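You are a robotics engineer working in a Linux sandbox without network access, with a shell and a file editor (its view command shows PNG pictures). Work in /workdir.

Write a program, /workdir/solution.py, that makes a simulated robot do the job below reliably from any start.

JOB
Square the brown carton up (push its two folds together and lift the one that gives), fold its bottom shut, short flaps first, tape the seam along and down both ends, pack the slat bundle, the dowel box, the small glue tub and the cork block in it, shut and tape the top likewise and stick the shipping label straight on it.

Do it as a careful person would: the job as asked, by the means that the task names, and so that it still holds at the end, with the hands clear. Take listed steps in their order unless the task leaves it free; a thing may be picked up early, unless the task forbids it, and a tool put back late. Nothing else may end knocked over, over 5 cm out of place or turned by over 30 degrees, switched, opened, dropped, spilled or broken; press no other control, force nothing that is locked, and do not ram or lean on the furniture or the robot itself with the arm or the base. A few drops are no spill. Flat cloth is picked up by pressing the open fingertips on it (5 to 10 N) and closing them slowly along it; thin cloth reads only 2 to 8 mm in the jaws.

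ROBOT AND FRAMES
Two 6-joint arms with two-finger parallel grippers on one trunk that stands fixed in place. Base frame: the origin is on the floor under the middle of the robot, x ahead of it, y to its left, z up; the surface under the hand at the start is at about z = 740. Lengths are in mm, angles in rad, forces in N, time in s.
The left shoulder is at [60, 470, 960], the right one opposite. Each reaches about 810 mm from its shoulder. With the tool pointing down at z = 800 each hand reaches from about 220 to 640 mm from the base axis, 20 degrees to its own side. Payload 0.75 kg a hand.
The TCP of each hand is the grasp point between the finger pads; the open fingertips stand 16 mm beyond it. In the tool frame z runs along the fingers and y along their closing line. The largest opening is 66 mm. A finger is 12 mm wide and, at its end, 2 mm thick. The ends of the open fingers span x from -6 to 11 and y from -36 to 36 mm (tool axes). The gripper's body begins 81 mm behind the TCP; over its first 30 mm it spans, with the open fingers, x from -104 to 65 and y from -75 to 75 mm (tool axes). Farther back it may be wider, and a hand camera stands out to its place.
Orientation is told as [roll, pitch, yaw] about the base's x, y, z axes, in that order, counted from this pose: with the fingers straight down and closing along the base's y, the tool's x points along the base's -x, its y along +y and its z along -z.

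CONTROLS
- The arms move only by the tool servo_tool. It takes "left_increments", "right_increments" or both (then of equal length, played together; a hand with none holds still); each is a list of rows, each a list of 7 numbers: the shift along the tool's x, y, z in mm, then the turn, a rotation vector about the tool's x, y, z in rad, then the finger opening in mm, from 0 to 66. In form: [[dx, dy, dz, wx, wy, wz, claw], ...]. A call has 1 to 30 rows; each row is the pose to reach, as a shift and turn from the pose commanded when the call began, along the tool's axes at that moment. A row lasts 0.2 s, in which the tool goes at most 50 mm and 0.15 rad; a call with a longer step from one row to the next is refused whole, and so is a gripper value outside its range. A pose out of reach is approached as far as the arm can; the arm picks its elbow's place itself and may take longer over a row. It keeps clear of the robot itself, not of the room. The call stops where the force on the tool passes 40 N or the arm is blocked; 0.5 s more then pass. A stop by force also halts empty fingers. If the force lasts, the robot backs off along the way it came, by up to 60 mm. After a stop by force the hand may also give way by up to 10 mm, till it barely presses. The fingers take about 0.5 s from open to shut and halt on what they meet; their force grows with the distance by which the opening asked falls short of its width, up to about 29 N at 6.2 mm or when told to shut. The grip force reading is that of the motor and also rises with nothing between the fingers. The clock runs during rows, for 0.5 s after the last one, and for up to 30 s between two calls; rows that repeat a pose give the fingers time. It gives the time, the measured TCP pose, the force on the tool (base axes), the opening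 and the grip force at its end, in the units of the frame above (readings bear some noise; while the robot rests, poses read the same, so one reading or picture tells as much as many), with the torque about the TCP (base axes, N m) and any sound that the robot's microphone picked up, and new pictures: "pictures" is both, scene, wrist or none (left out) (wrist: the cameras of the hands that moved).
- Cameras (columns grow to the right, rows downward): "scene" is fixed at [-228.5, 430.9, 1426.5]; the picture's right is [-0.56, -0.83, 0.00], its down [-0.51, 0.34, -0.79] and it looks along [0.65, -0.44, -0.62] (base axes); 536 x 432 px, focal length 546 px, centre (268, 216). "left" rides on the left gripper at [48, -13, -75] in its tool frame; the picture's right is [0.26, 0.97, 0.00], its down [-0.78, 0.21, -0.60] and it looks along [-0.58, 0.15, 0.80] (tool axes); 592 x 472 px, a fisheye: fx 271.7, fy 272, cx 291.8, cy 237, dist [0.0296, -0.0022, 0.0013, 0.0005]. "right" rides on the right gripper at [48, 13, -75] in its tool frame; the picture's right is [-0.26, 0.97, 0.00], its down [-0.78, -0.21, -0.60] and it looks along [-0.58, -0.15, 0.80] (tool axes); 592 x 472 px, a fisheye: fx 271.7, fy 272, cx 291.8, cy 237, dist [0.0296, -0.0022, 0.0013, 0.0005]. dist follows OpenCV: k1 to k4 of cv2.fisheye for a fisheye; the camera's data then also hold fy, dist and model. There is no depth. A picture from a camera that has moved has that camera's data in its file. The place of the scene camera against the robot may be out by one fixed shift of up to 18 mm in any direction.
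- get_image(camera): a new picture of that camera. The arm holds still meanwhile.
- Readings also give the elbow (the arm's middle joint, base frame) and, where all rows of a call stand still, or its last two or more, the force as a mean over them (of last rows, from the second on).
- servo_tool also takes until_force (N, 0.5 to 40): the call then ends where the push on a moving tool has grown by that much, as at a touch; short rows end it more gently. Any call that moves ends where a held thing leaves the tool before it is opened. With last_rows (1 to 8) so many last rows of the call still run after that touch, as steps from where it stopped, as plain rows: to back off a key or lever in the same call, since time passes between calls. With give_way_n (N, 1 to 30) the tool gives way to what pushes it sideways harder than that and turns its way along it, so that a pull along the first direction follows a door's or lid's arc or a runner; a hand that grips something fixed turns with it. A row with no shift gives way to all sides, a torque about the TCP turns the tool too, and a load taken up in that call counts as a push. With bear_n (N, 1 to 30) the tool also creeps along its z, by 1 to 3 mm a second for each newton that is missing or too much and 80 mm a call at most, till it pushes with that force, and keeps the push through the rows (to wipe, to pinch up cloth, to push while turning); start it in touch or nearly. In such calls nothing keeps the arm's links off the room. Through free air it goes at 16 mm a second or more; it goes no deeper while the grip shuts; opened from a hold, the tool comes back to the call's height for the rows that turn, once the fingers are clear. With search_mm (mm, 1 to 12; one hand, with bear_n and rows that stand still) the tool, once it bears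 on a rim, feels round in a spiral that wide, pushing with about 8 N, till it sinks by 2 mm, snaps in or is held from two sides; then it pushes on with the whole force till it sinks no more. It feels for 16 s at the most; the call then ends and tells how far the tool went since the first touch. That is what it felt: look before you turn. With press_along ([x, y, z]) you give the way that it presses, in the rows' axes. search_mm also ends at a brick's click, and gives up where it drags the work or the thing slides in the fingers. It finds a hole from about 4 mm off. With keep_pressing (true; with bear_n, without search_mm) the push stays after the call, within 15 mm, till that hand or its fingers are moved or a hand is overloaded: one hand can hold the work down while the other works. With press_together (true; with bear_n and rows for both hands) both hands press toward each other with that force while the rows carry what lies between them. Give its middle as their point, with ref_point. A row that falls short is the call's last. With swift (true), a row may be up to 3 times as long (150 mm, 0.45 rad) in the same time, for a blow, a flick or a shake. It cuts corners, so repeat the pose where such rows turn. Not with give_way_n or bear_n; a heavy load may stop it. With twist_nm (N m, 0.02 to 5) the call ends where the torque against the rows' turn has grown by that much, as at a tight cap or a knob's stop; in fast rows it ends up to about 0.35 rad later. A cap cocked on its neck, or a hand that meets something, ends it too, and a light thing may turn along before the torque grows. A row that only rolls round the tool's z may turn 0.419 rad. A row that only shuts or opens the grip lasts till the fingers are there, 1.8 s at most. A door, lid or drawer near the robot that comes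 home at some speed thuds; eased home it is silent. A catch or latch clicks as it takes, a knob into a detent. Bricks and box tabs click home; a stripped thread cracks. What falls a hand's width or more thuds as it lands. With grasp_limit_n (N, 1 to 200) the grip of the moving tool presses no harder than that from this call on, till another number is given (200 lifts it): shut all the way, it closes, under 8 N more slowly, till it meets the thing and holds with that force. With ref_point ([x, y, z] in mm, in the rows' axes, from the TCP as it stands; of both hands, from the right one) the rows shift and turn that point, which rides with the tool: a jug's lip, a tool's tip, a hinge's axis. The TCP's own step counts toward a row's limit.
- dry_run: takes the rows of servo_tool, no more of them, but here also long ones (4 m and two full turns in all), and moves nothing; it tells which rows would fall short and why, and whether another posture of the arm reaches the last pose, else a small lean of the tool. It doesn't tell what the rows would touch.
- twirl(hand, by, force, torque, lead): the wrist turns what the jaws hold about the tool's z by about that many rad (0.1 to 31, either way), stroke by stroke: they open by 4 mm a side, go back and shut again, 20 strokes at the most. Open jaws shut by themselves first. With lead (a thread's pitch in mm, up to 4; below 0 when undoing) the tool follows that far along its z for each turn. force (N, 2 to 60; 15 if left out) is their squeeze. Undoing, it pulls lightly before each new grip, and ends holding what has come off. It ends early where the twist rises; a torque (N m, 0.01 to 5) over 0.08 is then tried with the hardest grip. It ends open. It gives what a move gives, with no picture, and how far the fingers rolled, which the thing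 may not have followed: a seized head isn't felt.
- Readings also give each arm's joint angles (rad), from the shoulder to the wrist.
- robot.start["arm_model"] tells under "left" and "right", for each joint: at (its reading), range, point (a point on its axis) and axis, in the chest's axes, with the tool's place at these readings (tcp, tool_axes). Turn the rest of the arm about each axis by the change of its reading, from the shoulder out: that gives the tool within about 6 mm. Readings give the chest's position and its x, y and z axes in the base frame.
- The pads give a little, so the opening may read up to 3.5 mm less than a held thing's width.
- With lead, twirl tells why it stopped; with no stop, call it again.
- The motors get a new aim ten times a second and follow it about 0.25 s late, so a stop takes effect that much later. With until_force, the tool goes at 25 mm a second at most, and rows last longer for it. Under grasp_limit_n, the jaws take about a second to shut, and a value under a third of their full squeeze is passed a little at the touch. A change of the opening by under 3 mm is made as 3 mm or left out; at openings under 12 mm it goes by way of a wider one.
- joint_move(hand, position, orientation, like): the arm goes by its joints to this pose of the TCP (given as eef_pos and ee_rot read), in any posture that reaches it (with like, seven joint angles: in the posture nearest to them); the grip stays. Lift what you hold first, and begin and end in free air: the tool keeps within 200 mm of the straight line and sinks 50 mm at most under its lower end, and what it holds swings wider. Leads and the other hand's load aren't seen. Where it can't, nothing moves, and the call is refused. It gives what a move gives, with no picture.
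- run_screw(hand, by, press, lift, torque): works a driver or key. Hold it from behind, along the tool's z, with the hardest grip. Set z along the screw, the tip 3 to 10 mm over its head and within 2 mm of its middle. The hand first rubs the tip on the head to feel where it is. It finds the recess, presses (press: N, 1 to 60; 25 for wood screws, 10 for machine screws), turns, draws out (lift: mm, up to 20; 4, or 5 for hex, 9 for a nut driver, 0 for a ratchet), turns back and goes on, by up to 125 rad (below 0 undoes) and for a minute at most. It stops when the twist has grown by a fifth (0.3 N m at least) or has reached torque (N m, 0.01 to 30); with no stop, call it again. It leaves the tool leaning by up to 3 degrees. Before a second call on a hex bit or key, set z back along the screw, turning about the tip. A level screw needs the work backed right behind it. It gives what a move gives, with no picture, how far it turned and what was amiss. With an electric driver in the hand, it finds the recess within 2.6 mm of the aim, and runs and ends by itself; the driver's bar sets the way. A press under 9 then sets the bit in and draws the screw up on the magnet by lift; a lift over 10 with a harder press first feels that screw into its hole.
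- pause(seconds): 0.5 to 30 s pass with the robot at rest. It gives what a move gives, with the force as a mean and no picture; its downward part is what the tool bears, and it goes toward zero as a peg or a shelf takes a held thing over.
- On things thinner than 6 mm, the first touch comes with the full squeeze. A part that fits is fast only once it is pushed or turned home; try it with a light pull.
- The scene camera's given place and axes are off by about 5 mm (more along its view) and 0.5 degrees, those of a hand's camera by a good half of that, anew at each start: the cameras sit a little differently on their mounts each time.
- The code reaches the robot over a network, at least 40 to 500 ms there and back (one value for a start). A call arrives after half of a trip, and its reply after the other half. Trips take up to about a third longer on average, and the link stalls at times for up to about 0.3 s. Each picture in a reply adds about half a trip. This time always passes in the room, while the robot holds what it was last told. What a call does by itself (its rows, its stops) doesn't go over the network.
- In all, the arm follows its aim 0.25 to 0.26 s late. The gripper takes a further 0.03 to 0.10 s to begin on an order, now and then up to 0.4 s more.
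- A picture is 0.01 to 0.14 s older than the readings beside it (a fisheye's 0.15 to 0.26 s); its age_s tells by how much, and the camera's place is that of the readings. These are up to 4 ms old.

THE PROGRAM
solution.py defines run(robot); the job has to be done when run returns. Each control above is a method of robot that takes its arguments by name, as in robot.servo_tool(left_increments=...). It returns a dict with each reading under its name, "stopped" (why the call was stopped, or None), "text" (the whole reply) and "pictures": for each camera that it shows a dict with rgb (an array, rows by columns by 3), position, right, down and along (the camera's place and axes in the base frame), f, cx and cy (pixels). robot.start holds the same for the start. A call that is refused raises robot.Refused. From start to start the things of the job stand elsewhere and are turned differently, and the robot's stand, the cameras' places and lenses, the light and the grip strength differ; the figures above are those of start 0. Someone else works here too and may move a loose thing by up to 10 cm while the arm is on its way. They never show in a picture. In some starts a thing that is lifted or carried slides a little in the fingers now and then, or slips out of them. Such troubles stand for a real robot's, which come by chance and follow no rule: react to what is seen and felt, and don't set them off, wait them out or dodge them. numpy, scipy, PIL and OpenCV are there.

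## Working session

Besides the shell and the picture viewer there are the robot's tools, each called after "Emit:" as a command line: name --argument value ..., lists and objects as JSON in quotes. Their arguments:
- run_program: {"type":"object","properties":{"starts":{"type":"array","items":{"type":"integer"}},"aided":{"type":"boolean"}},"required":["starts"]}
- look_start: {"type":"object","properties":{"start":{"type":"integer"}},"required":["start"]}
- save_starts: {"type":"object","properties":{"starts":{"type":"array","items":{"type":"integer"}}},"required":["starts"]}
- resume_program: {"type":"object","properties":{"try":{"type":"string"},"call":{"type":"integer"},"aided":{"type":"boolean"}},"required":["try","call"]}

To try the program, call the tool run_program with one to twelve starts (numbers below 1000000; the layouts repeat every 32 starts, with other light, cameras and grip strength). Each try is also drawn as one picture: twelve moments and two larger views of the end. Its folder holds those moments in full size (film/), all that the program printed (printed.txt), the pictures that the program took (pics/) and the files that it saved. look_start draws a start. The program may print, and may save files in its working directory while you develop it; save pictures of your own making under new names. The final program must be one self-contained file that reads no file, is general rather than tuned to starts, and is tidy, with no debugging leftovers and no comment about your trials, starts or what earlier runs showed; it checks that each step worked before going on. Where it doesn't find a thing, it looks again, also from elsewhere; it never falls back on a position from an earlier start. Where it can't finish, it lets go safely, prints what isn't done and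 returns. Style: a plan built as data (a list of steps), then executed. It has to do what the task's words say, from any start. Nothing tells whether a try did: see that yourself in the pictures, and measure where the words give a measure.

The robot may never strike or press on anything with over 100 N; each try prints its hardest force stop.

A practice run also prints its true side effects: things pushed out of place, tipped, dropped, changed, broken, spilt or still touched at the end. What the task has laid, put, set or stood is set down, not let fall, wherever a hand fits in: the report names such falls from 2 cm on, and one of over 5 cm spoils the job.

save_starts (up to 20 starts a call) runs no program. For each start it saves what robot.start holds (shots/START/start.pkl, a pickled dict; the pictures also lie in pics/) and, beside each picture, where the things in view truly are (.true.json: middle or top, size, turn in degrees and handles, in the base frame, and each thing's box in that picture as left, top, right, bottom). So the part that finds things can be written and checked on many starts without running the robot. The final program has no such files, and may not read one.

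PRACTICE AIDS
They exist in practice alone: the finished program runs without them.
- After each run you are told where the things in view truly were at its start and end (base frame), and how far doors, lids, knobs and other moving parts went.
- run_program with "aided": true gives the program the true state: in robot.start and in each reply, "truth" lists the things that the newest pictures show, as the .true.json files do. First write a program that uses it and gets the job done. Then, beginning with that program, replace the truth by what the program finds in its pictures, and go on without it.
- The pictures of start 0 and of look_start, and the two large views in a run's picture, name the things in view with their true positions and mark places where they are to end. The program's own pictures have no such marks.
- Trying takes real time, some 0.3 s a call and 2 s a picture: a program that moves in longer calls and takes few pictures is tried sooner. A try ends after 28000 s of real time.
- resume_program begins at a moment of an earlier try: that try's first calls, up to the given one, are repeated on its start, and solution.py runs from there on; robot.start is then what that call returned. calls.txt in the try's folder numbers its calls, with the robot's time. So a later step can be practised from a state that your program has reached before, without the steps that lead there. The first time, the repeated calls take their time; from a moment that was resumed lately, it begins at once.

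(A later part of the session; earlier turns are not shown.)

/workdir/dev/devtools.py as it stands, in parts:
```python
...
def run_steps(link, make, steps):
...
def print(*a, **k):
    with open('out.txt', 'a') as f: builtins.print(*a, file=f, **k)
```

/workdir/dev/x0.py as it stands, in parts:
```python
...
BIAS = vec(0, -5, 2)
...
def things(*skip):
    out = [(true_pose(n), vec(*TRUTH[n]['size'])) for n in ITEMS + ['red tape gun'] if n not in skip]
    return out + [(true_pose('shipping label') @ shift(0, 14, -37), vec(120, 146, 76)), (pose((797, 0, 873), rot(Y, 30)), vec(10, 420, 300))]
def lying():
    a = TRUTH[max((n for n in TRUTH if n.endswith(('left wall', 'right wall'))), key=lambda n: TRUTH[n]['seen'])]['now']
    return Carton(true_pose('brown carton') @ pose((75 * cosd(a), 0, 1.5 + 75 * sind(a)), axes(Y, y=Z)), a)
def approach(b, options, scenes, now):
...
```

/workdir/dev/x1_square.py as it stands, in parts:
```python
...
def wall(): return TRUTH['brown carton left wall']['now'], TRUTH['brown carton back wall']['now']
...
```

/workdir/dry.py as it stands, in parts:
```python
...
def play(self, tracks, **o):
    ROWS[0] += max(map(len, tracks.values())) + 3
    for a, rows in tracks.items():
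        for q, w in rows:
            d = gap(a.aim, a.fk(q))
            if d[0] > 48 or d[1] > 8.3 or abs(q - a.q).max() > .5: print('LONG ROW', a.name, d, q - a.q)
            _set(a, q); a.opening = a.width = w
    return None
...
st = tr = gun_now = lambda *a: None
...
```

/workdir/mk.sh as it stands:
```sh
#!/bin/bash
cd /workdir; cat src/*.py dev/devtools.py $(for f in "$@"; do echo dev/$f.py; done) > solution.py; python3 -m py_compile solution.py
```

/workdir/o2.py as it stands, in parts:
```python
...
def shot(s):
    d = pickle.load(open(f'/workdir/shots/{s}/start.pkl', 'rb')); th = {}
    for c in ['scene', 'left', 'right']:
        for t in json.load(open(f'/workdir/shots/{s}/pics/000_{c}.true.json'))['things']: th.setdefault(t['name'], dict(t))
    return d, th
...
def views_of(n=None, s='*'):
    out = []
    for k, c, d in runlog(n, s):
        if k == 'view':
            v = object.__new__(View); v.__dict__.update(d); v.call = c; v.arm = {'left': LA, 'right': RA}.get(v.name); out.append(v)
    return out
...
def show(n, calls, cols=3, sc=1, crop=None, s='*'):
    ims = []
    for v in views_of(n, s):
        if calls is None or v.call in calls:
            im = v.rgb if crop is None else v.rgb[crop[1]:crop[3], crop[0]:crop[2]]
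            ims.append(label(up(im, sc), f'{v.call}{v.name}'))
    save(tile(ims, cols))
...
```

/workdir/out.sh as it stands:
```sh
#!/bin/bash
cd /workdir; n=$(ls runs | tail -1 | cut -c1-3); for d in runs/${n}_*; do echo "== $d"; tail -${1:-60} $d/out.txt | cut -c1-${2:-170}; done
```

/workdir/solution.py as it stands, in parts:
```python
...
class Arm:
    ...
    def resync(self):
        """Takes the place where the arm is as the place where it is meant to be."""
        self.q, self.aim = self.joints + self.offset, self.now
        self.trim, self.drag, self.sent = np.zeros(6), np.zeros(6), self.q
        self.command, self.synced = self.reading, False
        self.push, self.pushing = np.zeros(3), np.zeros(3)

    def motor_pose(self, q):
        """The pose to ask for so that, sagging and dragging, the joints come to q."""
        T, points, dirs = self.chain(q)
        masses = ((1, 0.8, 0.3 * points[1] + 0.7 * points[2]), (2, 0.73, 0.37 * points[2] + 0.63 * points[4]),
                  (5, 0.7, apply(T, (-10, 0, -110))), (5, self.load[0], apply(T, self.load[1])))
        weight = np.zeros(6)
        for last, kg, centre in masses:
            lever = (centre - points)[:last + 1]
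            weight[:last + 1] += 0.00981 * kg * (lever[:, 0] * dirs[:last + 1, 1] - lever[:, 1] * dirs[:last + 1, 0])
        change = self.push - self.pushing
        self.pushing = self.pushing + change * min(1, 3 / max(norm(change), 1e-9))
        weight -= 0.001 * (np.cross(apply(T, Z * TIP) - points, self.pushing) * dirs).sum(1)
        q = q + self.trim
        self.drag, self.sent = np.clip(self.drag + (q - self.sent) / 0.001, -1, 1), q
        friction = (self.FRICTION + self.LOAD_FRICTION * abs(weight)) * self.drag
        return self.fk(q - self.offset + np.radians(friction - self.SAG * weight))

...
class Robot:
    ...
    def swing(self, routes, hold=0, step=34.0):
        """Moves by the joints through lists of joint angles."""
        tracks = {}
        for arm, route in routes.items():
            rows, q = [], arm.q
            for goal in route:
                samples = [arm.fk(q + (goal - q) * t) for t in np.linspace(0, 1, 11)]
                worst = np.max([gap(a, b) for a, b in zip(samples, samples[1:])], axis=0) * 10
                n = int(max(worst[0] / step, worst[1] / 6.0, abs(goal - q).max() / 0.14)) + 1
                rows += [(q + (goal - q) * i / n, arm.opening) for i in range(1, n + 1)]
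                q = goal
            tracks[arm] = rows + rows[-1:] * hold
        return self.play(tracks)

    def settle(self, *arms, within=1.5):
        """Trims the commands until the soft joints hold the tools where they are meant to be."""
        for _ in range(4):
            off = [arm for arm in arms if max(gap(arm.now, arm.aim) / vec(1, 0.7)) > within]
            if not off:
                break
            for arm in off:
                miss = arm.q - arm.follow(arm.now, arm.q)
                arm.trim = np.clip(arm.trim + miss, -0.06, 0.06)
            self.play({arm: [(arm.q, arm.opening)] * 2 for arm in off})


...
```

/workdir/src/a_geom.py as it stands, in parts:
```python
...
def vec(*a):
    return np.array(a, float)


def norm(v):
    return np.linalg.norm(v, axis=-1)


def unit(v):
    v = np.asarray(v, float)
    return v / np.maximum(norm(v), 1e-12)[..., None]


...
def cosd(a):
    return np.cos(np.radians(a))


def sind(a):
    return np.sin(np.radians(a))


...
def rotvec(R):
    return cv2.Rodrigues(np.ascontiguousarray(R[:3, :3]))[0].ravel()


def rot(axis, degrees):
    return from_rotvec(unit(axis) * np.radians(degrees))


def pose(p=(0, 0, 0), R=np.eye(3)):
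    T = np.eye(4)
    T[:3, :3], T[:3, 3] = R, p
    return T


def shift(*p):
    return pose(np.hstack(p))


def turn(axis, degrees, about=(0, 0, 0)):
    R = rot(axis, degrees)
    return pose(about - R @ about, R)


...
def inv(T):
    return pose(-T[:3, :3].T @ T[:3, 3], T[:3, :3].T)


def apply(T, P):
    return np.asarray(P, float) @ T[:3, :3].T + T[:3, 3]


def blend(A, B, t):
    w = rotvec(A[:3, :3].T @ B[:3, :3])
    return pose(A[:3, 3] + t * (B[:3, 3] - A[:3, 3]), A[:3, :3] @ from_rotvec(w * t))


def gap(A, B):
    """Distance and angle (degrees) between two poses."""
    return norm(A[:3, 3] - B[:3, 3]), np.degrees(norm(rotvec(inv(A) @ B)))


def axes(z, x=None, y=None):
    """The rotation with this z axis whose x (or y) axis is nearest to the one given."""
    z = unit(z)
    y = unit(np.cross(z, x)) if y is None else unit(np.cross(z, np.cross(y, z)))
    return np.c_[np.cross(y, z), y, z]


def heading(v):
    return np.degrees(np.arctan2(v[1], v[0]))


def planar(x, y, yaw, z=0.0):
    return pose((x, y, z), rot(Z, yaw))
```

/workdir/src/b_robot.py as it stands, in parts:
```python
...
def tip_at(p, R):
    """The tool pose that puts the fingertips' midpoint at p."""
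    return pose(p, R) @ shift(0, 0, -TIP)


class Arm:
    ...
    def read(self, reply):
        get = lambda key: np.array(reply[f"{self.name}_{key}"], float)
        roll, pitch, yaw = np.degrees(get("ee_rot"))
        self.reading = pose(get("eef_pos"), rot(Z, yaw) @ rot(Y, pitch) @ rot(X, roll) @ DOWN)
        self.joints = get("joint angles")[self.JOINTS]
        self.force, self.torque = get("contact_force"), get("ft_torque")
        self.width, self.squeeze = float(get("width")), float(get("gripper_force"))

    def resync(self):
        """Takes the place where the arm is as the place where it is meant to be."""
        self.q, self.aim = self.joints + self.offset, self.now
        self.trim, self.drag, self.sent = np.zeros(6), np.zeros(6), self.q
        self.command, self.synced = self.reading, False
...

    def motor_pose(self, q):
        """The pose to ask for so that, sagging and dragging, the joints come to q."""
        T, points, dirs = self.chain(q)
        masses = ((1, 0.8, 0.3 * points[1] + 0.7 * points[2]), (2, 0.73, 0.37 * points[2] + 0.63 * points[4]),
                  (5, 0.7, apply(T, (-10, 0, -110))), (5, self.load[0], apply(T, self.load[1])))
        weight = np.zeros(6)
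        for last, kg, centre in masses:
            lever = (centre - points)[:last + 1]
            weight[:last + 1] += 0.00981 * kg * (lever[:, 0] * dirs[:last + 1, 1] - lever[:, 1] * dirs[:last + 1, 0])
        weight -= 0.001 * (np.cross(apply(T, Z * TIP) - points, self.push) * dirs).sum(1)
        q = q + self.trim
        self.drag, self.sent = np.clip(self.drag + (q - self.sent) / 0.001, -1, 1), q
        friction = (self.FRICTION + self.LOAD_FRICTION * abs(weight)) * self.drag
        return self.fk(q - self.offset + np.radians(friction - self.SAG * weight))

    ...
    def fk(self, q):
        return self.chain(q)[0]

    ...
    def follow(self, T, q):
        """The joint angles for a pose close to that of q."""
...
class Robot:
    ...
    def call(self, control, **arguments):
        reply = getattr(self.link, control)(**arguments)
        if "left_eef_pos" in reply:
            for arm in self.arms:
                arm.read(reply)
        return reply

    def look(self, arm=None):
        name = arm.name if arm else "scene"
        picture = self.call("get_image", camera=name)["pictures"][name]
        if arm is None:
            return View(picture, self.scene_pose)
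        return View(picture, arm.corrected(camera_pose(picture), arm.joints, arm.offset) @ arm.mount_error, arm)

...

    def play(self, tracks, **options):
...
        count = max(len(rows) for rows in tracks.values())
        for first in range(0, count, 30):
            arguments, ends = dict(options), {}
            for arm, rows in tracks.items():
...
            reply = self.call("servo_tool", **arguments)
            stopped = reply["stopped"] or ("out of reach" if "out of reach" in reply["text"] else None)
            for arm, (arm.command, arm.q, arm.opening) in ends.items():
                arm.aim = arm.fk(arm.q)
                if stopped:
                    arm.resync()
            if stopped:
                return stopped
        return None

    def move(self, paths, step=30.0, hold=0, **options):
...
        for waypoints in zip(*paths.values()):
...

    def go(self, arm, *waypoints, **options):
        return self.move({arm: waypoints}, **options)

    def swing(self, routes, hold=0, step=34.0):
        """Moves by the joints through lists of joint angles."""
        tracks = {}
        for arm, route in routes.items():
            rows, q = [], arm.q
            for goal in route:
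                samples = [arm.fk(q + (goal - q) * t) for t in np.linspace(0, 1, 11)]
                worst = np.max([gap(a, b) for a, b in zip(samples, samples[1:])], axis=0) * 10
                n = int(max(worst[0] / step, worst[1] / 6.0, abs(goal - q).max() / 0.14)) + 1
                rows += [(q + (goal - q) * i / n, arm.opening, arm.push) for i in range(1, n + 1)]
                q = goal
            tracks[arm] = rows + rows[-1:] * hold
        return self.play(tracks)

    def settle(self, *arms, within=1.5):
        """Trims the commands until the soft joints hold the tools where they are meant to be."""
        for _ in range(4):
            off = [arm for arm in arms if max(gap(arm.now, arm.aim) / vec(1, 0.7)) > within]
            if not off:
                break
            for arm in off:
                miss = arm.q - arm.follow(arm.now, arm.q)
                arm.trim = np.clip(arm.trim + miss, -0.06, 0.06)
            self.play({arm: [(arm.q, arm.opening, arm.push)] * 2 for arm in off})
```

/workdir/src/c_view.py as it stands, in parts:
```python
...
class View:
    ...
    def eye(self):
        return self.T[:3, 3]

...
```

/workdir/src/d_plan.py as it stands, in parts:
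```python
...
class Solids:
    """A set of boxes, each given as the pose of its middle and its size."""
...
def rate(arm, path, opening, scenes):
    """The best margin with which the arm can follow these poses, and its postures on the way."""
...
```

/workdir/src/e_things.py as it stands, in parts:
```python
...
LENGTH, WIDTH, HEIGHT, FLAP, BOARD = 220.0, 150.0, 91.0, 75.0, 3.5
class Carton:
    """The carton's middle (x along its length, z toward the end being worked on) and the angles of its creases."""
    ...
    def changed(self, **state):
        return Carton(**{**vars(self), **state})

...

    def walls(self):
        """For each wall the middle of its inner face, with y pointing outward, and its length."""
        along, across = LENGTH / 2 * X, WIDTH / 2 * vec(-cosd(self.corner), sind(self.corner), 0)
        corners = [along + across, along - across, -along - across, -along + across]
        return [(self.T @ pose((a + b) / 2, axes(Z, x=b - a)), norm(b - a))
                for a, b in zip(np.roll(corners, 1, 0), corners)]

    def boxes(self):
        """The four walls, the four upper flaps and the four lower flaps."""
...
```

Emit:
resume_program --try "019_start15" --call 49 --aided true

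```text
start 15: the program ran to its end; ended at 114 s after 13 calls; force stops 0; side effects: none; picture: runs/033_start15/film.png
truly, at the start (base frame, mm): brown carton middle [433.0, 75.0, 742.0], turned -90.0 degrees; slat bundle middle [451.0, 364.0, 755.0], turned -178.0 degrees; brown carton inside top [393.0, 75.0, 818.0], turned -90.0 degrees; dowel box middle [431.0, 476.0, 757.0], turned 71.0 degrees; small glue tub middle [609.0, 54.0, 757.0], turned 3.0 degrees; cork block middle [610.0, 206.0, 754.0], turned 98.0 degrees; shipping label middle [493.0, -445.0, 815.0], turned -90.0 degrees; brown carton back bottom flap middle [349.0, -75.0, 751.0], turned to 0.0 degrees (shut 90.0, open 0.0); brown carton back wall middle [433.0, -75.0, 751.0], turned to 178.0 degrees (shut 90.0, open 0.0); brown carton left wall middle [433.0, 110.0, 748.0], turned to 2.0 degrees (shut 90.0, open 0.0); brown carton left top flap middle [513.0, 110.0, 748.0], turned to 0.0 degrees (shut 90.0, open 0.0); brown carton left bottom flap middle [353.0, 110.0, 748.0], turned to 0.0 degrees (shut 90.0, open 0.0); brown carton front bottom flap middle [349.0, 75.0, 742.0], turned to 0.0 degrees (shut 90.0, open 0.0); brown carton back top flap middle [517.0, -75.0, 751.0], turned to 0.0 degrees (shut 90.0, open 0.0); brown carton front top flap middle [517.0, 75.0, 742.0], turned to 0.0 degrees (shut 90.0, open 0.0); red tape gun middle [462.0, -291.0, 769.0], turned 10.0 degrees
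truly, at the end (base frame, mm): brown carton middle [437.0, -53.0, 742.0], turned -89.0 degrees; slat bundle middle [451.0, 364.0, 755.0], turned -178.0 degrees; dowel box middle [431.0, 476.0, 757.0], turned 71.0 degrees; small glue tub middle [609.0, 54.0, 757.0], turned 3.0 degrees; cork block middle [610.0, 206.0, 754.0], turned 98.0 degrees; shipping label middle [493.0, -445.0, 815.0], turned -90.0 degrees; brown carton back wall middle [438.0, -74.0, 894.0], turned to 97.8 degrees (shut 90.0, open 0.0); brown carton back bottom flap middle [354.0, -75.0, 894.0], turned to 0.0 degrees (shut 90.0, open 0.0); brown carton back top flap middle [521.0, -72.0, 894.0], turned to 0.0 degrees (shut 90.0, open 0.0); brown carton right wall middle [440.0, -175.0, 818.0], turned to 82.2 degrees (shut 90.0, open 0.0); brown carton right bottom flap middle [360.0, -177.0, 818.0], turned to 0.2 degrees (shut 90.0, open 0.0); brown carton right top flap middle [520.0, -174.0, 818.0], turned to -0.0 degrees (shut 90.0, open 0.0); brown carton left wall middle [435.0, 48.0, 818.0], turned to 82.2 degrees (shut 90.0, open 0.0); red tape gun middle [462.0, -291.0, 769.0], turned 10.0 degrees; brown carton left bottom flap middle [355.0, 47.0, 818.0], turned to 0.0 degrees (shut 90.0, open 0.0); brown carton left top flap middle [515.0, 50.0, 818.0], turned to 0.0 degrees (shut 90.0, open 0.0)
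truly, parts that move: brown carton back bottom flap turns from 90 (shut) to 0 (open) degrees: 0 at the start, 0 to 0 on the way, 0 at the end; brown carton back wall turns from 90 (shut) to 0 (open) degrees: 178 at the start, 45 to 178 on the way, 97.8 at the end; brown carton left wall turns from 90 (shut) to 0 (open) degrees: 2 at the start, 2 to 135 on the way, 82.2 at the end; brown carton left top flap turns from 90 (shut) to 0 (open) degrees: 0 at the start, 0 to 0 on the way, 0 at the end; brown carton left bottom flap turns from 90 (shut) to 0 (open) degrees: 0 at the start, 0 to 0 on the way, 0 at the end; brown carton front bottom flap turns from 90 (shut) to 0 (open) degrees: 0 at the start, 0 to 0.3 on the way, 0.3 at the end; brown carton back top flap turns from 90 (shut) to 0 (open) degrees: 0 at the start, 0 to 0 on the way, 0 at the end; brown carton front top flap turns from 90 (shut) to 0 (open) degrees: 0 at the start, 0 to 0 on the way, 0 at the end
```

```bash
cd /workdir && ./out.sh 70 200
```

```text
== runs/033_start15
restored 019_start15/ck_87.0_435.pkl square 0.1
98 #51 l [439.  79. 754.] err [ 5.9  5.2 -0. ] [ 0.1 -0.2  0.7] F [-4. 10.  6.] w 0.0 24.7
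98 #51 r [ 433. -123.  928.] err [-3.   3.3  0.6] [-0.1  0.1  0.5] F [-2. -3.  6.] w 65.5 0.0
  T (97.5, 82.5) #52 carton [441.0, -39.0, 743.0] yaw -90.0 tilt 1 lw=98 bw=82 lbf=0 bbf=0 ltf=0 btf=0 rbf=0 rw=98 rtf=-0
  T (97.3, 82.7) #55 carton [440.0, -40.0, 742.0] yaw -90.0 tilt 0 lw=97 bw=83 lbf=0 bbf=0 btf=0 fbf=0 rbf=0 rw=97 rtf=-0
140 #56 r [443. -34. 887.] err [ 7.2 -1.9 11.4] [ 0.7 -0.6 -0.4] F [ -7. -10.  14.] w 65.3 0.0
  T (135.0, 45.0) #57 carton [445.0, -39.0, 742.0] yaw -89.0 tilt 0 lw=135 bw=45 lbf=0 bbf=0 btf=0 fbf=0 rbf=0 rw=135 rtf=-0
100 #58 r [ 434. -118.  926.] err [-1.8  3.1 -1.6] [-0.2  0.3  0.5] F [6. 5. 3.] w 65.5 0.0
  T (104.3, 75.7) #59 carton [437.0, -53.0, 742.0] yaw -89.0 tilt 0 lw=104 bw=76 lbf=0 bbf=0 btf=0 fbf=0 rbf=0 rw=104 rtf=-0
  T (82.2, 97.8) #61 carton [437.0, -53.0, 742.0] yaw -89.0 tilt 0 lw=82 bw=98 lbf=0 bbf=0 btf=0 rbf=0 rw=82 rtf=-0
CK more call 62 t=114
```

```bash
cd /workdir
cp dev/x1.py dev/x1_square.py
python3 - <<'E'
s=open('/workdir/src/b_robot.py').read()
a=s.index('    def play('); c=s.index('    def go(')
s=s[:a]+'''    def play(self, tracks, **options):
        """Runs rows of (joint angles, opening, push) for one or both arms; tells why it stopped, if it did."""
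        count = max(len(rows) for rows in tracks.values())
        for first in range(0, count, 30):
            arguments, ends = dict(options), {}
            for arm, rows in tracks.items():
                increments = arguments[arm.name + "_increments"] = []
                for q, opening, arm.push in (rows + rows[-1:] * (count - len(rows)))[first:first + 30]:
                    ends[arm] = (arm.motor_pose(q), q, opening)
                    step = inv(arm.command) @ ends[arm][0]
                    increments.append([*step[:3, 3].tolist(), *rotvec(step).tolist(), float(opening)])
            reply = self.call("servo_tool", **arguments)
            stopped = reply["stopped"] or ("out of reach" if "out of reach" in reply["text"] else None)
            for arm, (arm.command, arm.q, arm.opening) in ends.items():
                arm.aim = arm.fk(arm.q)
                if stopped:
                    arm.resync()
            if stopped:
                return stopped
        return None

    def move(self, paths, step=30.0, hold=0, **options):
        """Moves along straight lines through waypoints: a pose, an opening, a push (N) or a tuple of these."""
        tracks = {arm: [(arm.q, arm.opening, arm.push)] for arm in paths}
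        for waypoints in zip(*paths.values()):
            legs, n = {}, 1
            for arm, waypoint in zip(paths, waypoints):
                q, opening, push = tracks[arm][-1]
                goal = [opening, push, arm.fk(q)]
                for part in waypoint if isinstance(waypoint, tuple) else (waypoint,):
                    goal[np.ndim(part)] = part
                lengths = vec(*gap(arm.fk(q), goal[2]), norm(goal[1] - push)) / (step, min(6.0, step / 2), 3)
                legs[arm], n = goal, max(n, int(np.ceil(lengths.max() - 0.05)))
            for arm, (opening, push, goal) in legs.items():
                q, _, before = tracks[arm][-1]
                T = arm.fk(q)
                for t in np.arange(1, n + 1) / n:
                    q = arm.follow(blend(T, goal, t), q)
                    tracks[arm].append((q, opening, before + t * (push - before)))
        return self.play({arm: rows[1:] + rows[-1:] * hold for arm, rows in tracks.items()}, **options)

'''+s[c:]
s=s.replace("(q + (goal - q) * i / n, arm.opening)","(q + (goal - q) * i / n, arm.opening, arm.push)").replace("[(arm.q, arm.opening)] * 2","[(arm.q, arm.opening, arm.push)] * 2")
s=s.replace("""        change = self.push - self.pushing
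        self.pushing = self.pushing + change * min(1, 3 / max(norm(change), 1e-9))
""","").replace("self.pushing) * dirs","self.push) * dirs").replace("self.push, self.pushing = np.zeros(3), np.zeros(3)","self.push = np.zeros(3)")
open('/workdir/src/b_robot.py','w').write(s)
E
python3 - <<'E'
exec(open('/workdir/o2.py').read())
v=views_of(33)[-1]
for n,t in v.truth.items():
    if 'carton' in n: print({k:x for k,x in t.items() if k not in('box','shut_open','moves','handles')})
E
```

```text
{'name': 'brown carton', 'centre': [437.0, -53.0, 742.0], 'size': [220.0, 91.0, 4.0], 'yaw': -89.0, 'tilt': 0, 'foot_top_z': [740.0, 743.0], 'seen': 62}
{'name': 'brown carton inside', 'top': [398.0, -54.0, 818.0], 'size': [208.0, 138.0], 'yaw': -89.0, 'seen': 61}
{'name': 'brown carton left wall', 'centre': [435.0, 48.0, 818.0], 'axis': [-1.0, -0.02, 0.0], 'pivot': [435.0, 36.0, 892.0], 'now': 82.2, 'seen': 62}
{'name': 'brown carton back wall', 'centre': [438.0, -74.0, 894.0], 'axis': [-1.0, -0.02, 0.0], 'pivot': [440.0, -183.0, 892.0], 'now': 97.8, 'seen': 62}
{'name': 'brown carton left bottom flap', 'centre': [355.0, 47.0, 818.0], 'axis': [0.0, -0.14, 0.99], 'pivot': [393.0, 48.0, 818.0], 'now': 0.0, 'seen': 62}
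{'name': 'brown carton back bottom flap', 'centre': [354.0, -75.0, 894.0], 'axis': [0.02, -1.0, 0.0], 'pivot': [392.0, -74.0, 894.0], 'now': 0.0, 'seen': 62}
{'name': 'brown carton left top flap', 'centre': [515.0, 50.0, 818.0], 'axis': [0.0, 0.14, -0.99], 'pivot': [477.0, 49.0, 818.0], 'now': 0.0, 'seen': 62}
{'name': 'brown carton back top flap', 'centre': [521.0, -72.0, 894.0], 'axis': [-0.02, 1.0, 0.0], 'pivot': [483.0, -73.0, 894.0], 'now': 0.0, 'seen': 62}
{'name': 'brown carton front bottom flap', 'centre': [353.0, -55.0, 742.0], 'axis': [-0.02, 1.0, 0.0], 'pivot': [392.0, -54.0, 742.0], 'now': 0.3, 'seen': 59}
{'name': 'brown carton right bottom flap', 'centre': [360.0, -177.0, 818.0], 'axis': [0.0, 0.14, -0.99], 'pivot': [398.0, -176.0, 818.0], 'now': 0.2, 'seen': 62}
{'name': 'brown carton right wall', 'centre': [440.0, -175.0, 818.0], 'axis': [-1.0, -0.02, 0.0], 'pivot': [440.0, -163.0, 743.0], 'now': 82.2, 'seen': 62}
{'name': 'brown carton front top flap', 'centre': [521.0, 87.0, 742.0], 'axis': [0.01, -1.0, 0.0], 'pivot': [483.0, 86.0, 742.0], 'now': 0.0, 'seen': 49}
{'name': 'brown carton right top flap', 'centre': [520.0, -174.0, 818.0], 'axis': [0.0, -0.14, 0.99], 'pivot': [482.0, -174.0, 818.0], 'now': -0.0, 'seen': 62}
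```

```bash
cd /workdir && cat > /tmp/t.py <<'E'
exec(open('/workdir/o2.py').read())
ROLLER = vec(141.5, -51, 0)
def gun_pose(p, t, theta): return pose(p, axes(np.cross(Z, t), x=-cosd(theta) * Z - sind(theta) * t)) @ shift(-ROLLER)
P = pose(vec(-46, -17, 2), axes(vec(1, 0, -1), y=Y))
sc = Solids([])
for top in (908, 835):
  for a in (30, 45, 60, 75, 90):
    t = vec(cosd(a+90), sind(a+90), 0); rows=[]
    for xc in (340, 400, 460):
        r=[]
        for yc in (-150, -100, -50, 0, 50):
            best=-99
            for th0 in (0, 10, 20):
                c = vec(xc, yc, top)
                path = [gun_pose(c + s*t + h*Z, t, th) @ P for s,h,th in ((-140,-55,th0),(-126,12,th0),(-40,12,th0+10),(40,12,35),(126,12,45),(126,-55,45),(126,-70,20))]
                best=max(best,rate(RA, path, 21, [sc]*7)[0])
            r.append(f'{best:4.0f}')
        rows.append(''.join(r))
    print(top, a, ' | '.join(rows))
import json
print('near edge / carton')
for s in range(32):
    d,th=shot(s); c=th['brown carton']; T=pose(c['centre'],rot(Z,c['yaw'])); m=apply(T,(75,0,0))
    print(s, m[:2].round(), c['yaw'], [(tuple(int(v) for v in th[n]['centre'][:2])) for n in ['slat bundle','dowel box','small glue tub','cork block','red tape gun','shipping label'] if n in th], th.get('red tape gun',{}).get('yaw'))
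E
python3 /tmp/t.py
```

```text
908 30   35 -99 -99 -99 -99 |   25 -99 -99 -99 -99 |   28 -99 -99 -99 -99
908 45   23  26  20 -99 -99 |   10  25  23 -99 -99 |  -99  11  20 -99 -99
908 60  -99 -99   5  16 -99 |  -99 -99 -99 -99   8 |  -99 -99 -99 -99 -99
908 75  -99 -99 -99 -99 -99 |  -99 -99 -99 -99 -99 |  -99 -99 -99 -99 -99
908 90  -99 -99 -99 -99 -99 |  -99 -99 -99 -99 -99 |  -99 -99 -99 -99 -99
835 30   25   8 -99 -99 -99 |   19 -99 -99 -99 -99 |   16 -99 -99 -99 -99
835 45    8  13  18 -99 -99 |    6  10  16 -99 -99 |  -99  11  16 -99 -99
835 60  -99 -99   8  12  18 |  -99 -99 -99   3  13 |  -99 -99 -99 -99 -99
835 75  -99 -99 -99 -99 -99 |  -99 -99 -99 -99 -99 |  -99 -99 -99 -99 -99
835 90  -99 -99 -99 -99 -99 |  -99 -99 -99 -99 -99 |  -99 -99 -99 -99 -99
near edge / carton
0 [448. -30.] -72.0 [(485, 258), (342, 241), (594, 128), (408, 394), (489, -379), (438, -535)] 2.0
1 [466.  60.] -58.0 [(515, 337), (382, 453), (750, 412), (675, 229), (483, -215), (642, -399)] 15.0
2 [388.  19.] -104.0 [(395, 321), (339, 501), (599, 429), (546, 237), (518, -211), (396, -437)] 19.0
3 [396.  17.] -116.0 [(366, 324), (344, 459), (578, 335), (446, 533), (460, -231), (393, -426)] -1.0
4 [410.  15.] -94.0 [(487, 263), (466, 383), (589, 445), (710, 353), (478, -455)] None
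5 [463. 161.] -76.0 [(466, 394), (420, 503), (696, 239), (682, 426), (609, -200), (610, -351)] 4.0
6 [424.  84.] -96.0 [(372, 364), (328, 547), (505, 551), (518, 361), (482, -364)] NoneTraceback (most recent call last):
  File "/tmp/t.py", line 23, in <module>
    d,th=shot(s); c=th['brown carton']; T=pose(c['centre'],rot(Z,c['yaw'])); m=apply(T,(75,0,0))
                    ~~^^^^^^^^^^^^^^^^
KeyError: 'brown carton'
```

```bash
cd /workdir
python3 - <<'E'
s=open('/workdir/src/e_things.py').read()
s=s.replace("vec(-cosd(self.corner)","vec(cosd(self.corner)").replace('''    def walls(self):''','''    def turned_over(self):
        """The same carton, told from its other end."""
        return Carton(self.T @ turn(X, 180), 180 - self.corner, self.flaps[[6, 5, 4, 7, 2, 1, 0, 3]])

    def walls(self):''')
open('/workdir/src/e_things.py','w').write(s)
s=open('/workdir/dev/x0.py').read()
s=s.replace("axes(Y, y=Z)), a)","axes(-Y, y=Z)), a)")
s+='''
def true_carton(since=3):
    fresh = {n[13:]: t for n, t in TRUTH.items() if n.startswith('brown carton') and 'centre' in t and t['seen'] >= max(x['seen'] for x in TRUTH.values()) - since}
    sides = ['back', 'right', 'front', 'left']
    a = [180 - t['now'] if n == 'back wall' else t['now'] for n, t in fresh.items() if n.endswith('wall')]
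    names = [s + ' wall' if s != 'front' else '' for s in sides] + [f'{s} {e} flap' for e in ('bottom', 'top') for s in sides]
    c = Carton(np.eye(4), np.mean(a) if a else 90, [TRUTH.get('brown carton ' + n, {}).get('now', 0) for n in names[4:]])
    P = np.array([(T[:3, 3], fresh[n]['centre'] + BIAS) for n, (T, _) in zip(names, c.boxes()) if n in fresh]); m = P.mean(0)
    U, _, V = np.linalg.svd((P[:, 1] - m[1]).T @ (P[:, 0] - m[0])); R = U @ np.diag([1, 1, np.linalg.det(U @ V)]) @ V
    return c.changed(T=pose(m[1] - R @ m[0], R))
def see(j, tag='', cams='slr'):
    b = j.bot
    for k in cams: b.look(dict(s=None, l=b.left, r=b.right)[k])
    if 'DRY' in globals() and hasattr(j, 'carton'): return j.carton
    c = true_carton(len(cams) - 1)
    print('  C', tag, f"#{DEV['calls']}", c.T[:3, 3].round(0), 'yaw', round(heading(c.T[:3, 0]), 1), 'z', c.T[:3, 2].round(2), 'corner', round(c.corner, 1), c.flaps.round(0))
    return c
'''
open('/workdir/dev/x0.py','w').write(s)
s=open('/workdir/dry.py').read()
s=s.replace("for q, w in rows:","for q, w, a.push in rows:")
open('/workdir/dry.py','w').write(s)
E
cat > dev/x1.py <<'E'
def on_wall(W, tilt, roll, back=0, spin=0):
    """fingertips on the wall's outer face, their line along the wall's z"""
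    return W @ turn(Y, spin) @ tip_at(Y * (BOARD + 6 * abs(sind(tilt)) + back), rot(Z, tilt) @ axes(-Y, y=Z) @ rot(Z, roll))
def stand(j):
    b = j.bot; L, R = b.arms
    for a in b.arms: a.push = 0 * Z
    c = see(j); goal = planar(410, -35, -40, 742 + 120.5)
    high = pose((*c.T[:2, 3], 950), c.T[:3, :3])
    over = shift(0, 0, 70) @ goal
    Ts = [c.T, c.T, high, high @ turn(X, 45), high @ turn(X, 90), over, goal, goal]
    if Ts[4][2, 2] < 0: Ts[3:5] = high @ turn(X, -45), high @ turn(X, -90)
    cs = [c.changed(T=T) for T in Ts]; scenes = [Solids(things() + x.boxes()) for x in cs]
    backs = (40, 0, 0, 0, 0, 0, 0, 40); wall = {L: 3, R: 1}
    plans = [(r, (t0, t0, t1, t1, t1, t2, t2, t2)) for t0 in (15, -15, 30, -30, 42, -42) for t2 in (0, 20, -20, 40, -40) for t1 in (0, t0, t2) for r in (0, 180)]
    path = lambda a, p: [on_wall(x.walls()[wall[a]][0], t, p[0], k) for x, t, k in zip(cs, p[1], backs)]
    picks = approach(b, {a: (46, [path(a, p) for p in plans]) for a in b.arms}, scenes, scenes[0]); print([plans[i] for i in picks])
    P = {a: path(a, plans[i]) for a, i in zip(b.arms, picks)}
    F = lambda a, k, f=12: -f * cs[k].walls()[wall[a]][0][:3, 1]
    b.move({a: [P[a][0]] for a in P}, hold=1); b.settle(L, R)
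    b.move({a: [P[a][1], F(a, 1)] for a in P}, step=10, hold=2); st('sq', L, R); see(j, 'sq')
    b.move({a: [(P[a][k], F(a, k)) for k in (2,)] for a in P}, step=15, hold=1); st('up', L, R); see(j, 'up')
    b.move({a: [(P[a][k], F(a, k)) for k in (3, 4, 5)] for a in P}, step=12, hold=2); st('over', L, R); see(j, 'over')
    b.move({a: [P[a][6]] for a in P}, step=8, hold=2); st('down', L, R); see(j, 'down')
    b.move({a: [0 * Z, P[a][7]] for a in P}, step=6, hold=2); j.carton = cs[-1]; j.carton = see(j, 'free')
def run(link): run_steps(link, Job, 'cal square more stand')
E
./mk.sh x0 x1; time python3 dry.py 33 more
```

```text
  C  #62 [437. -68. 820.] yaw -88.8 z [-1.   -0.02  0.  ] corner 82.2 [ 0.  0.  0.  0.  0. -0.  0.  0.]
  pick -14.3 {'left': (55, array([ 0.46,  0.69,  1.82,  1.72,  0.97, -2.46])), 'right': (84, array([ 0.12,  0.69,  1.93,  1.45,  1.19, -2.57]))}
   why left ease 50 ball [441. 193. 814.  15.] [ 52.   9. -78.] 59
   why left ease 47 ball [442. 153. 809.  15.] [ 52.   9. -78.] 54
   why left ease 57 ball [442. 145. 911.  15.] [ 52.   9. -78.] 79
   why left ease 64 ball [400. 144. 929.  15.] [ 52.  -9. -78.] 79
   why left ease 62 ball [395. 144. 941.  15.] [ 52.   9. -78.] 79
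   why left ease 67 ball [393. 172. 940.  21.] [ -77.   -7. -112.] 63
   why left ease 58 ball [332. 151. 799.  12.] [-15.  64. -93.] 47
   why left ease 62 ball [238. 163. 854.  15.] [ 52.   9. -78.] 41
   why right ease 47 ball [ 452. -331.  801.   15.] [ 52.  -9. -78.] -14
   why right ease 51 ball [ 451. -291.  807.   15.] [ 52.  -9. -78.] -8
   why right ease 48 ball [ 444. -396.  921.   34.] [   0.    0. -200.] 69
   why right ease 76 ball [ 461. -306.  878.   12.] [  20.  -64. -112.] 66
   why right ease 75 ball [ 442. -292.  886.   12.] [-15. -64. -93.] 74
   why right ease 52 ball [ 451. -207.  942.   15.] [ 52.   9. -78.] 34
   why right ease 31 ball [ 524. -238.  798.   12.] [ -20.  -64. -112.] -14
   why right ease 26 ball [ 545. -249.  798.   12.] [-15. -64. -93.] -14
FAILURE stand no way
real	0m2.553s
user	0m2.281s
sys	0m0.184s
```

```bash
cd /workdir && python3 - <<'E'
s=open('/workdir/dev/x1.py').read()
a=s.index("    plans = "); c=s.index("    F = lambda")
s=s[:a]+'''    W = {a: [x.walls()[wall[a]][0] @ shift(20 * a.side, 0, 10) for x in cs] for a in b.arms}
    plans = [(r, (t0, t0, t1, t1, t1, t2, t2, t2)) for t0 in (15, -15, 30, -30, 42, -42) for t2 in (0, 20, -20, 40, -40) for t1 in (0, t0, t2) for r in (0, 180)]
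    lefts = [[on_wall(w, t, p[0], k) for w, t, k in zip(W[L], p[1], backs)] for p in plans]
    rplans = [(el, r, az) for el in (25, 35, 45) for r in (0, 180, 90, -90) for az in (0, -20, -35)]
    rights = [[poke(w, axes(rot(Z, az * u) @ (-unit(w[:3, 1] * (1, 1, 0)) * cosd(el) - Z * sind(el)), x=Z) @ rot(Z, r), k) for w, k, u in zip(W[R], backs, (0, 0, 0, 0, 0, 1, 1, 1))] for el, r, az in rplans]
    il, ir = approach(b, {L: (46, lefts), R: (0, rights)}, scenes, scenes[0]); print(plans[il], rplans[ir], W[L][0][:3, 3], W[R][0][:3, 3])
    P = {L: lefts[il], R: rights[ir]}
'''+s[c:]
s=s.replace("def stand",'''def poke(W, R, back=0):
    """closed tips on the wall's outer face"""
    n = W[:3, 1]
    return tip_at(W[:3, 3] + n * (BOARD + back + abs(n @ R[:, :2]) @ (6, 2)), R)
def stand''')
open('/workdir/dev/x1.py','w').write(s)
E
./mk.sh x0 x1; python3 dry.py 33 more
```

```text
  C  #62 [437. -68. 820.] yaw -88.8 z [-1.   -0.02  0.  ] corner 82.2 [ 0.  0.  0.  0.  0. -0.  0.  0.]
  pick 19.1 {'left': (13, array([ 0.45,  0.93,  1.79, -1.09, -1.5 ,  0.38])), 'right': (16, array([ 0.17,  0.5 ,  1.98,  1.27,  1.01, -2.35]))}
(180, (15, 15, 0, 0, 0, -20, -20, -20)) (35, 180, -20) [425.19  38.58 839.66] [ 429.84 -181.37  839.95]
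  C sq #62 [437. -68. 820.] yaw -88.8 z [-1.   -0.02  0.  ] corner 82.2 [ 0.  0.  0.  0.  0. -0.  0.  0.]
  C up #62 [437. -68. 820.] yaw -88.8 z [-1.   -0.02  0.  ] corner 82.2 [ 0.  0.  0.  0.  0. -0.  0.  0.]
  C over #62 [437. -68. 820.] yaw -88.8 z [-1.   -0.02  0.  ] corner 82.2 [ 0.  0.  0.  0.  0. -0.  0.  0.]
  C down #62 [437. -68. 820.] yaw -88.8 z [-1.   -0.02  0.  ] corner 82.2 [ 0.  0.  0.  0.  0. -0.  0.  0.]
ok stand 39.6
```

Emit:
resume_program --try "033_start15" --call 62 --aided true

```text
start 15: the program ran to its end; ended at 157 s after 38 calls; force stops 0; side effects: none; picture: runs/034_start15/film.png
truly, at the start (base frame, mm): brown carton middle [433.0, 75.0, 742.0], turned -90.0 degrees; slat bundle middle [451.0, 364.0, 755.0], turned -178.0 degrees; brown carton inside top [393.0, 75.0, 818.0], turned -90.0 degrees; dowel box middle [431.0, 476.0, 757.0], turned 71.0 degrees; small glue tub middle [609.0, 54.0, 757.0], turned 3.0 degrees; cork block middle [610.0, 206.0, 754.0], turned 98.0 degrees; shipping label middle [493.0, -445.0, 815.0], turned -90.0 degrees; brown carton back bottom flap middle [349.0, -75.0, 751.0], turned to 0.0 degrees (shut 90.0, open 0.0); brown carton back wall middle [433.0, -75.0, 751.0], turned to 178.0 degrees (shut 90.0, open 0.0); brown carton left wall middle [433.0, 110.0, 748.0], turned to 2.0 degrees (shut 90.0, open 0.0); brown carton left top flap middle [513.0, 110.0, 748.0], turned to 0.0 degrees (shut 90.0, open 0.0); brown carton left bottom flap middle [353.0, 110.0, 748.0], turned to 0.0 degrees (shut 90.0, open 0.0); brown carton front bottom flap middle [349.0, 75.0, 742.0], turned to 0.0 degrees (shut 90.0, open 0.0); brown carton back top flap middle [517.0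, -75.0, 751.0], turned to 0.0 degrees (shut 90.0, open 0.0); brown carton front top flap middle [517.0, 75.0, 742.0], turned to 0.0 degrees (shut 90.0, open 0.0); red tape gun middle [462.0, -291.0, 769.0], turned 10.0 degrees
truly, at the end (base frame, mm): brown carton middle [435.0, 9.0, 742.0], turned -124.0 degrees; slat bundle middle [451.0, 364.0, 755.0], turned -178.0 degrees; brown carton inside top [402.0, 32.0, 818.0], turned -124.0 degrees; dowel box middle [431.0, 476.0, 757.0], turned 71.0 degrees; small glue tub middle [611.0, 55.0, 757.0], turned 4.0 degrees; cork block middle [610.0, 206.0, 754.0], turned 98.0 degrees; shipping label middle [493.0, -445.0, 815.0], turned -90.0 degrees; brown carton back top flap middle [450.0, -118.0, 860.0], turned to 0.2 degrees (shut 90.0, open 0.0); brown carton left bottom flap middle [404.0, 106.0, 802.0], turned to 0.5 degrees (shut 90.0, open 0.0); brown carton back bottom flap middle [312.0, -24.0, 859.0], turned to 1.6 degrees (shut 90.0, open 0.0); brown carton front bottom flap middle [366.0, 56.0, 743.0], turned to 1.3 degrees (shut 90.0, open 0.0); brown carton right top flap middle [412.0, -168.0, 800.0], turned to -0.0 degrees (shut 90.0, open 0.0); brown carton left top flap middle [537.0, 17.0, 802.0], turned to 0.0 degrees (shut 90.0, open 0.0); brown carton front top flap middle [505.0, -38.0, 742.0], turned to 1.0 degrees (shut 90.0, open 0.0); brown carton back wall middle [381.0, -71.0, 860.0], turned to 130.3 degrees (shut 90.0, open 0.0); brown carton left wall middle [470.0, 62.0, 802.0], turned to 49.7 degrees (shut 90.0, open 0.0)
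truly, parts that move: brown carton back bottom flap turns from 90 (shut) to 0 (open) degrees: 0 at the start, 0 to 2.4 on the way, 1.6 at the end; brown carton back wall turns from 90 (shut) to 0 (open) degrees: 178 at the start, 45 to 178 on the way, 130.3 at the end; brown carton left wall turns from 90 (shut) to 0 (open) degrees: 2 at the start, 2 to 135 on the way, 49.7 at the end; brown carton left top flap turns from 90 (shut) to 0 (open) degrees: 0 at the start, 0 to 0 on the way, 0 at the end; brown carton left bottom flap turns from 90 (shut) to 0 (open) degrees: 0 at the start, 0 to 0.5 on the way, 0.5 at the end; brown carton front bottom flap turns from 90 (shut) to 0 (open) degrees: 0 at the start, 0 to 1.4 on the way, 1.3 at the end; brown carton back top flap turns from 90 (shut) to 0 (open) degrees: 0 at the start, 0 to 0.2 on the way, 0.2 at the end; brown carton front top flap turns from 90 (shut) to 0 (open) degrees: 0 at the start, 0 to 1 on the way, 1 at the end
```

```bash
cd /workdir && ./out.sh 70 200; rm -f v/a.png; python3 -c "
exec(open('o2.py').read()); show(None,[v.call for v in views_of() if v.name=='scene'][1:],3,1,(100,20,480,330))"
```

```text
== runs/034_start15
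restored 033_start15/ck_113.9_439.pkl more 0.2
  C  #65 [437. -68. 820.] yaw -88.8 z [-1.   -0.02  0.  ] corner 82.2 [ 0.  0.  0.  0.  0. -0.  0.  0.]
  pick 19.1 {'left': (13, array([ 0.45,  0.93,  1.79, -1.09, -1.5 ,  0.38])), 'right': (16, array([ 0.17,  0.5 ,  1.98, -1.87, -1.01,  0.79]))}
(180, (15, 15, 0, 0, 0, -20, -20, -20)) (35, 180, -20) [425.1   38.59 839.66] [ 429.74 -181.36  839.93]
sq #81 l [406.  45. 839.] err [-18.4 -14.9   0.3] [ 0.1  0.1 -2.3] F [-5.  5.  5.] w 46.5 0.1
sq #81 r [ 421. -183.  851.] err [-8.6 19.3  3. ] [0.7 0.1 2.3] F [-4. -3.  1.] w 0.0 24.3
  C sq #84 [418. -75. 855.] yaw -90.1 z [-1.  0.  0.] corner 51.8 [ 0.  0.  0.  0.  0. -0.  0.  0.]
up #85 l [404.  41. 973.] err [-21.  -16.5   0.3] [-0.2  0.1 -2.6] F [-0.  1. -4.] w 46.5 0.1
up #85 r [ 419. -180.  985.] err [-11.5  22.2   7.2] [ 1.  -0.1  2.7] F [-0. -0. -5.] w 0.0 24.5
  C up #88 [410. -31. 815.] yaw -114.6 z [-0.91  0.42  0.  ] corner 67.3 [ 0.  0.  1.  0.  0. -0.  0.  0.]
over #89 l [339.  72. 944.] err [7.9 4.4 1.9] [-0.3 -0.2  1.2] F [ 4. -3. -4.] w 46.5 0.1
over #89 r [486. -73. 956.] err [-33.2  36.7   3.9] [0.4 0.5 5.4] F [-12.  -7.  -0.] w 0.0 24.4
  C over #92 [410. -31. 815.] yaw -114.6 z [-0.91  0.42  0.  ] corner 67.3 [ 0.  0.  1.  0.  0. -0.  1.  0.]
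down #93 l [339.  69. 877.] err [8.4 0.7 4.5] [-0.8 -0.5  1.2] F [-2.  2.  6.] w 46.2 0.0
down #93 r [488. -72. 887.] err [-31.1  37.5   4.9] [0.1 0.4 5. ] F [2. 1. 2.] w 0.0 23.6
  C down #96 [403. -41. 796.] yaw -124.0 z [-0.83  0.56 -0.02] corner 41.4 [ 2.  0.  1.  0.  0. -0.  1.  0.]
  C free #100 [408. -36. 803.] yaw -124.1 z [-0.83  0.56  0.  ] corner 49.7 [ 2.  0.  1.  0.  0. -0.  1.  0.]
CK stand call 100 t=157
```

View /workdir/v/a.png

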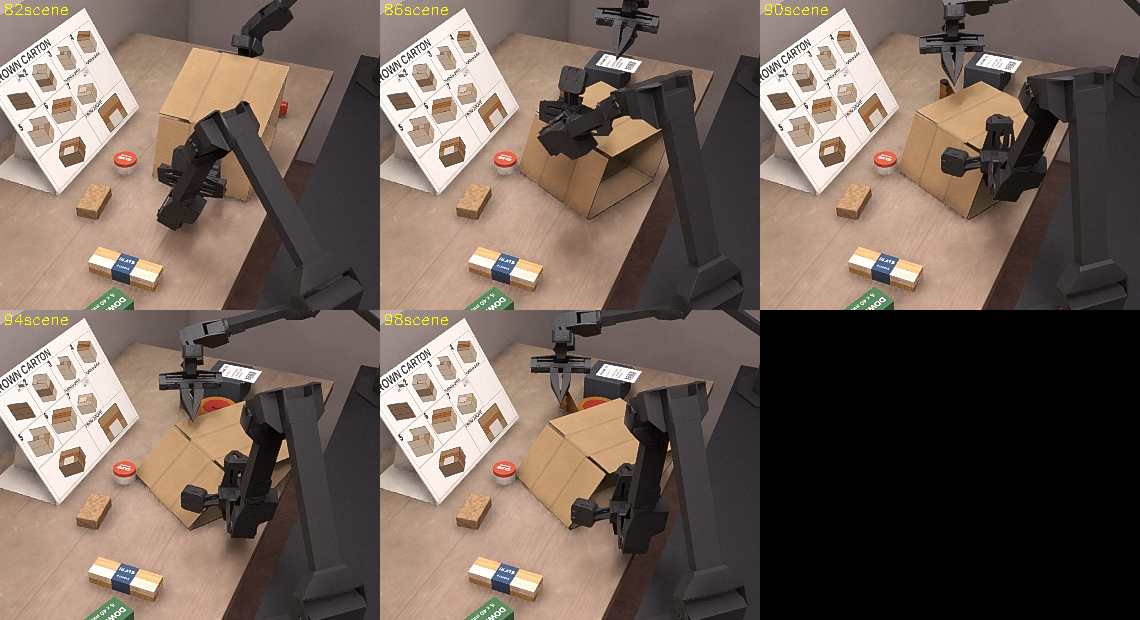

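```bash
cd /workdir && sed -i 's/on_wall(w, t, p\[0\], k)/on_wall(w, t, p[0], k, 90)/; s/shift(20 \* a.side, 0, 10)/shift(25 * a.side, 0, 5)/; s/cs = \[c.changed(T=T) for T in Ts\]/cs = [c.changed(T=T, corner=90) for T in Ts]/' dev/x1.py && ./mk.sh x0 x1; python3 dry.py 33 more | head -3
```

```text
  C  #62 [437. -68. 820.] yaw -88.8 z [-1.   -0.02  0.  ] corner 82.2 [ 0.  0.  0.  0.  0. -0.  0.  0.]
  pick -2.4 {'left': (92, array([ 0.39,  1.08,  1.25, -1.65, -1.66, -0.76])), 'right': (5, array([ 0.13,  0.56,  1.97,  1.39,  1.16, -2.47]))}
   why left ease 14 ball [473. 210. 781.  12.] [ -20.  -64. -112.] 29
```

Emit:
resume_program --try "033_start15" --call 62 --aided true

```text
start 15: the program ran to its end; ended at 114 s after 3 calls; force stops 0; side effects: none; picture: runs/035_start15/film.png
truly, at the start (base frame, mm): brown carton middle [433.0, 75.0, 742.0], turned -90.0 degrees; slat bundle middle [451.0, 364.0, 755.0], turned -178.0 degrees; brown carton inside top [393.0, 75.0, 818.0], turned -90.0 degrees; dowel box middle [431.0, 476.0, 757.0], turned 71.0 degrees; small glue tub middle [609.0, 54.0, 757.0], turned 3.0 degrees; cork block middle [610.0, 206.0, 754.0], turned 98.0 degrees; shipping label middle [493.0, -445.0, 815.0], turned -90.0 degrees; brown carton back bottom flap middle [349.0, -75.0, 751.0], turned to 0.0 degrees (shut 90.0, open 0.0); brown carton back wall middle [433.0, -75.0, 751.0], turned to 178.0 degrees (shut 90.0, open 0.0); brown carton left wall middle [433.0, 110.0, 748.0], turned to 2.0 degrees (shut 90.0, open 0.0); brown carton left top flap middle [513.0, 110.0, 748.0], turned to 0.0 degrees (shut 90.0, open 0.0); brown carton left bottom flap middle [353.0, 110.0, 748.0], turned to 0.0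 degrees (shut 90.0, open 0.0); brown carton front bottom flap middle [349.0, 75.0, 742.0], turned to 0.0 degrees (shut 90.0, open 0.0); brown carton back top flap middle [517.0, -75.0, 751.0], turned to 0.0 degrees (shut 90.0, open 0.0); brown carton front top flap middle [517.0, 75.0, 742.0], turned to 0.0 degrees (shut 90.0, open 0.0); red tape gun middle [462.0, -291.0, 769.0], turned 10.0 degrees
truly, at the end (base frame, mm): brown carton middle [437.0, -53.0, 742.0], turned -89.0 degrees; slat bundle middle [451.0, 364.0, 755.0], turned -178.0 degrees; dowel box middle [431.0, 476.0, 757.0], turned 71.0 degrees; small glue tub middle [609.0, 54.0, 757.0], turned 3.0 degrees; cork block middle [610.0, 206.0, 754.0], turned 98.0 degrees; shipping label middle [493.0, -445.0, 815.0], turned -90.0 degrees; brown carton back wall middle [438.0, -74.0, 894.0], turned to 97.8 degrees (shut 90.0, open 0.0); brown carton back bottom flap middle [354.0, -75.0, 894.0], turned to 0.0 degrees (shut 90.0, open 0.0); brown carton back top flap middle [521.0, -72.0, 894.0], turned to 0.0 degrees (shut 90.0, open 0.0); brown carton right wall middle [440.0, -175.0, 818.0], turned to 82.2 degrees (shut 90.0, open 0.0); brown carton right bottom flap middle [360.0, -177.0, 818.0], turned to 0.2 degrees (shut 90.0, open 0.0); brown carton right top flap middle [520.0, -174.0, 818.0], turned to -0.0 degrees (shut 90.0, open 0.0); brown carton left wall middle [435.0, 48.0, 818.0], turned to 82.2 degrees (shut 90.0, open 0.0); red tape gun middle [462.0, -291.0, 769.0], turned 10.0 degrees; brown carton left bottom flap middle [355.0, 47.0, 818.0], turned to 0.0 degrees (shut 90.0, open 0.0); brown carton left top flap middle [515.0, 50.0, 818.0], turned to 0.0 degrees (shut 90.0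, open 0.0)
truly, parts that move: brown carton back bottom flap turns from 90 (shut) to 0 (open) degrees: 0 at the start, 0 to 0 on the way, 0 at the end; brown carton back wall turns from 90 (shut) to 0 (open) degrees: 178 at the start, 97.8 to 178 on the way, 97.8 at the end; brown carton left wall turns from 90 (shut) to 0 (open) degrees: 2 at the start, 2 to 82.2 on the way, 82.2 at the end; brown carton left top flap turns from 90 (shut) to 0 (open) degrees: 0 at the start, 0 to 0 on the way, 0 at the end; brown carton left bottom flap turns from 90 (shut) to 0 (open) degrees: 0 at the start, 0 to 0 on the way, 0 at the end; brown carton front bottom flap turns from 90 (shut) to 0 (open) degrees: 0 at the start, 0 to 0 on the way, 0 at the end; brown carton back top flap turns from 90 (shut) to 0 (open) degrees: 0 at the start, 0 to 0 on the way, 0 at the end; brown carton front top flap turns from 90 (shut) to 0 (open) degrees: 0 at the start, 0 to 0 on the way, 0 at the end
```

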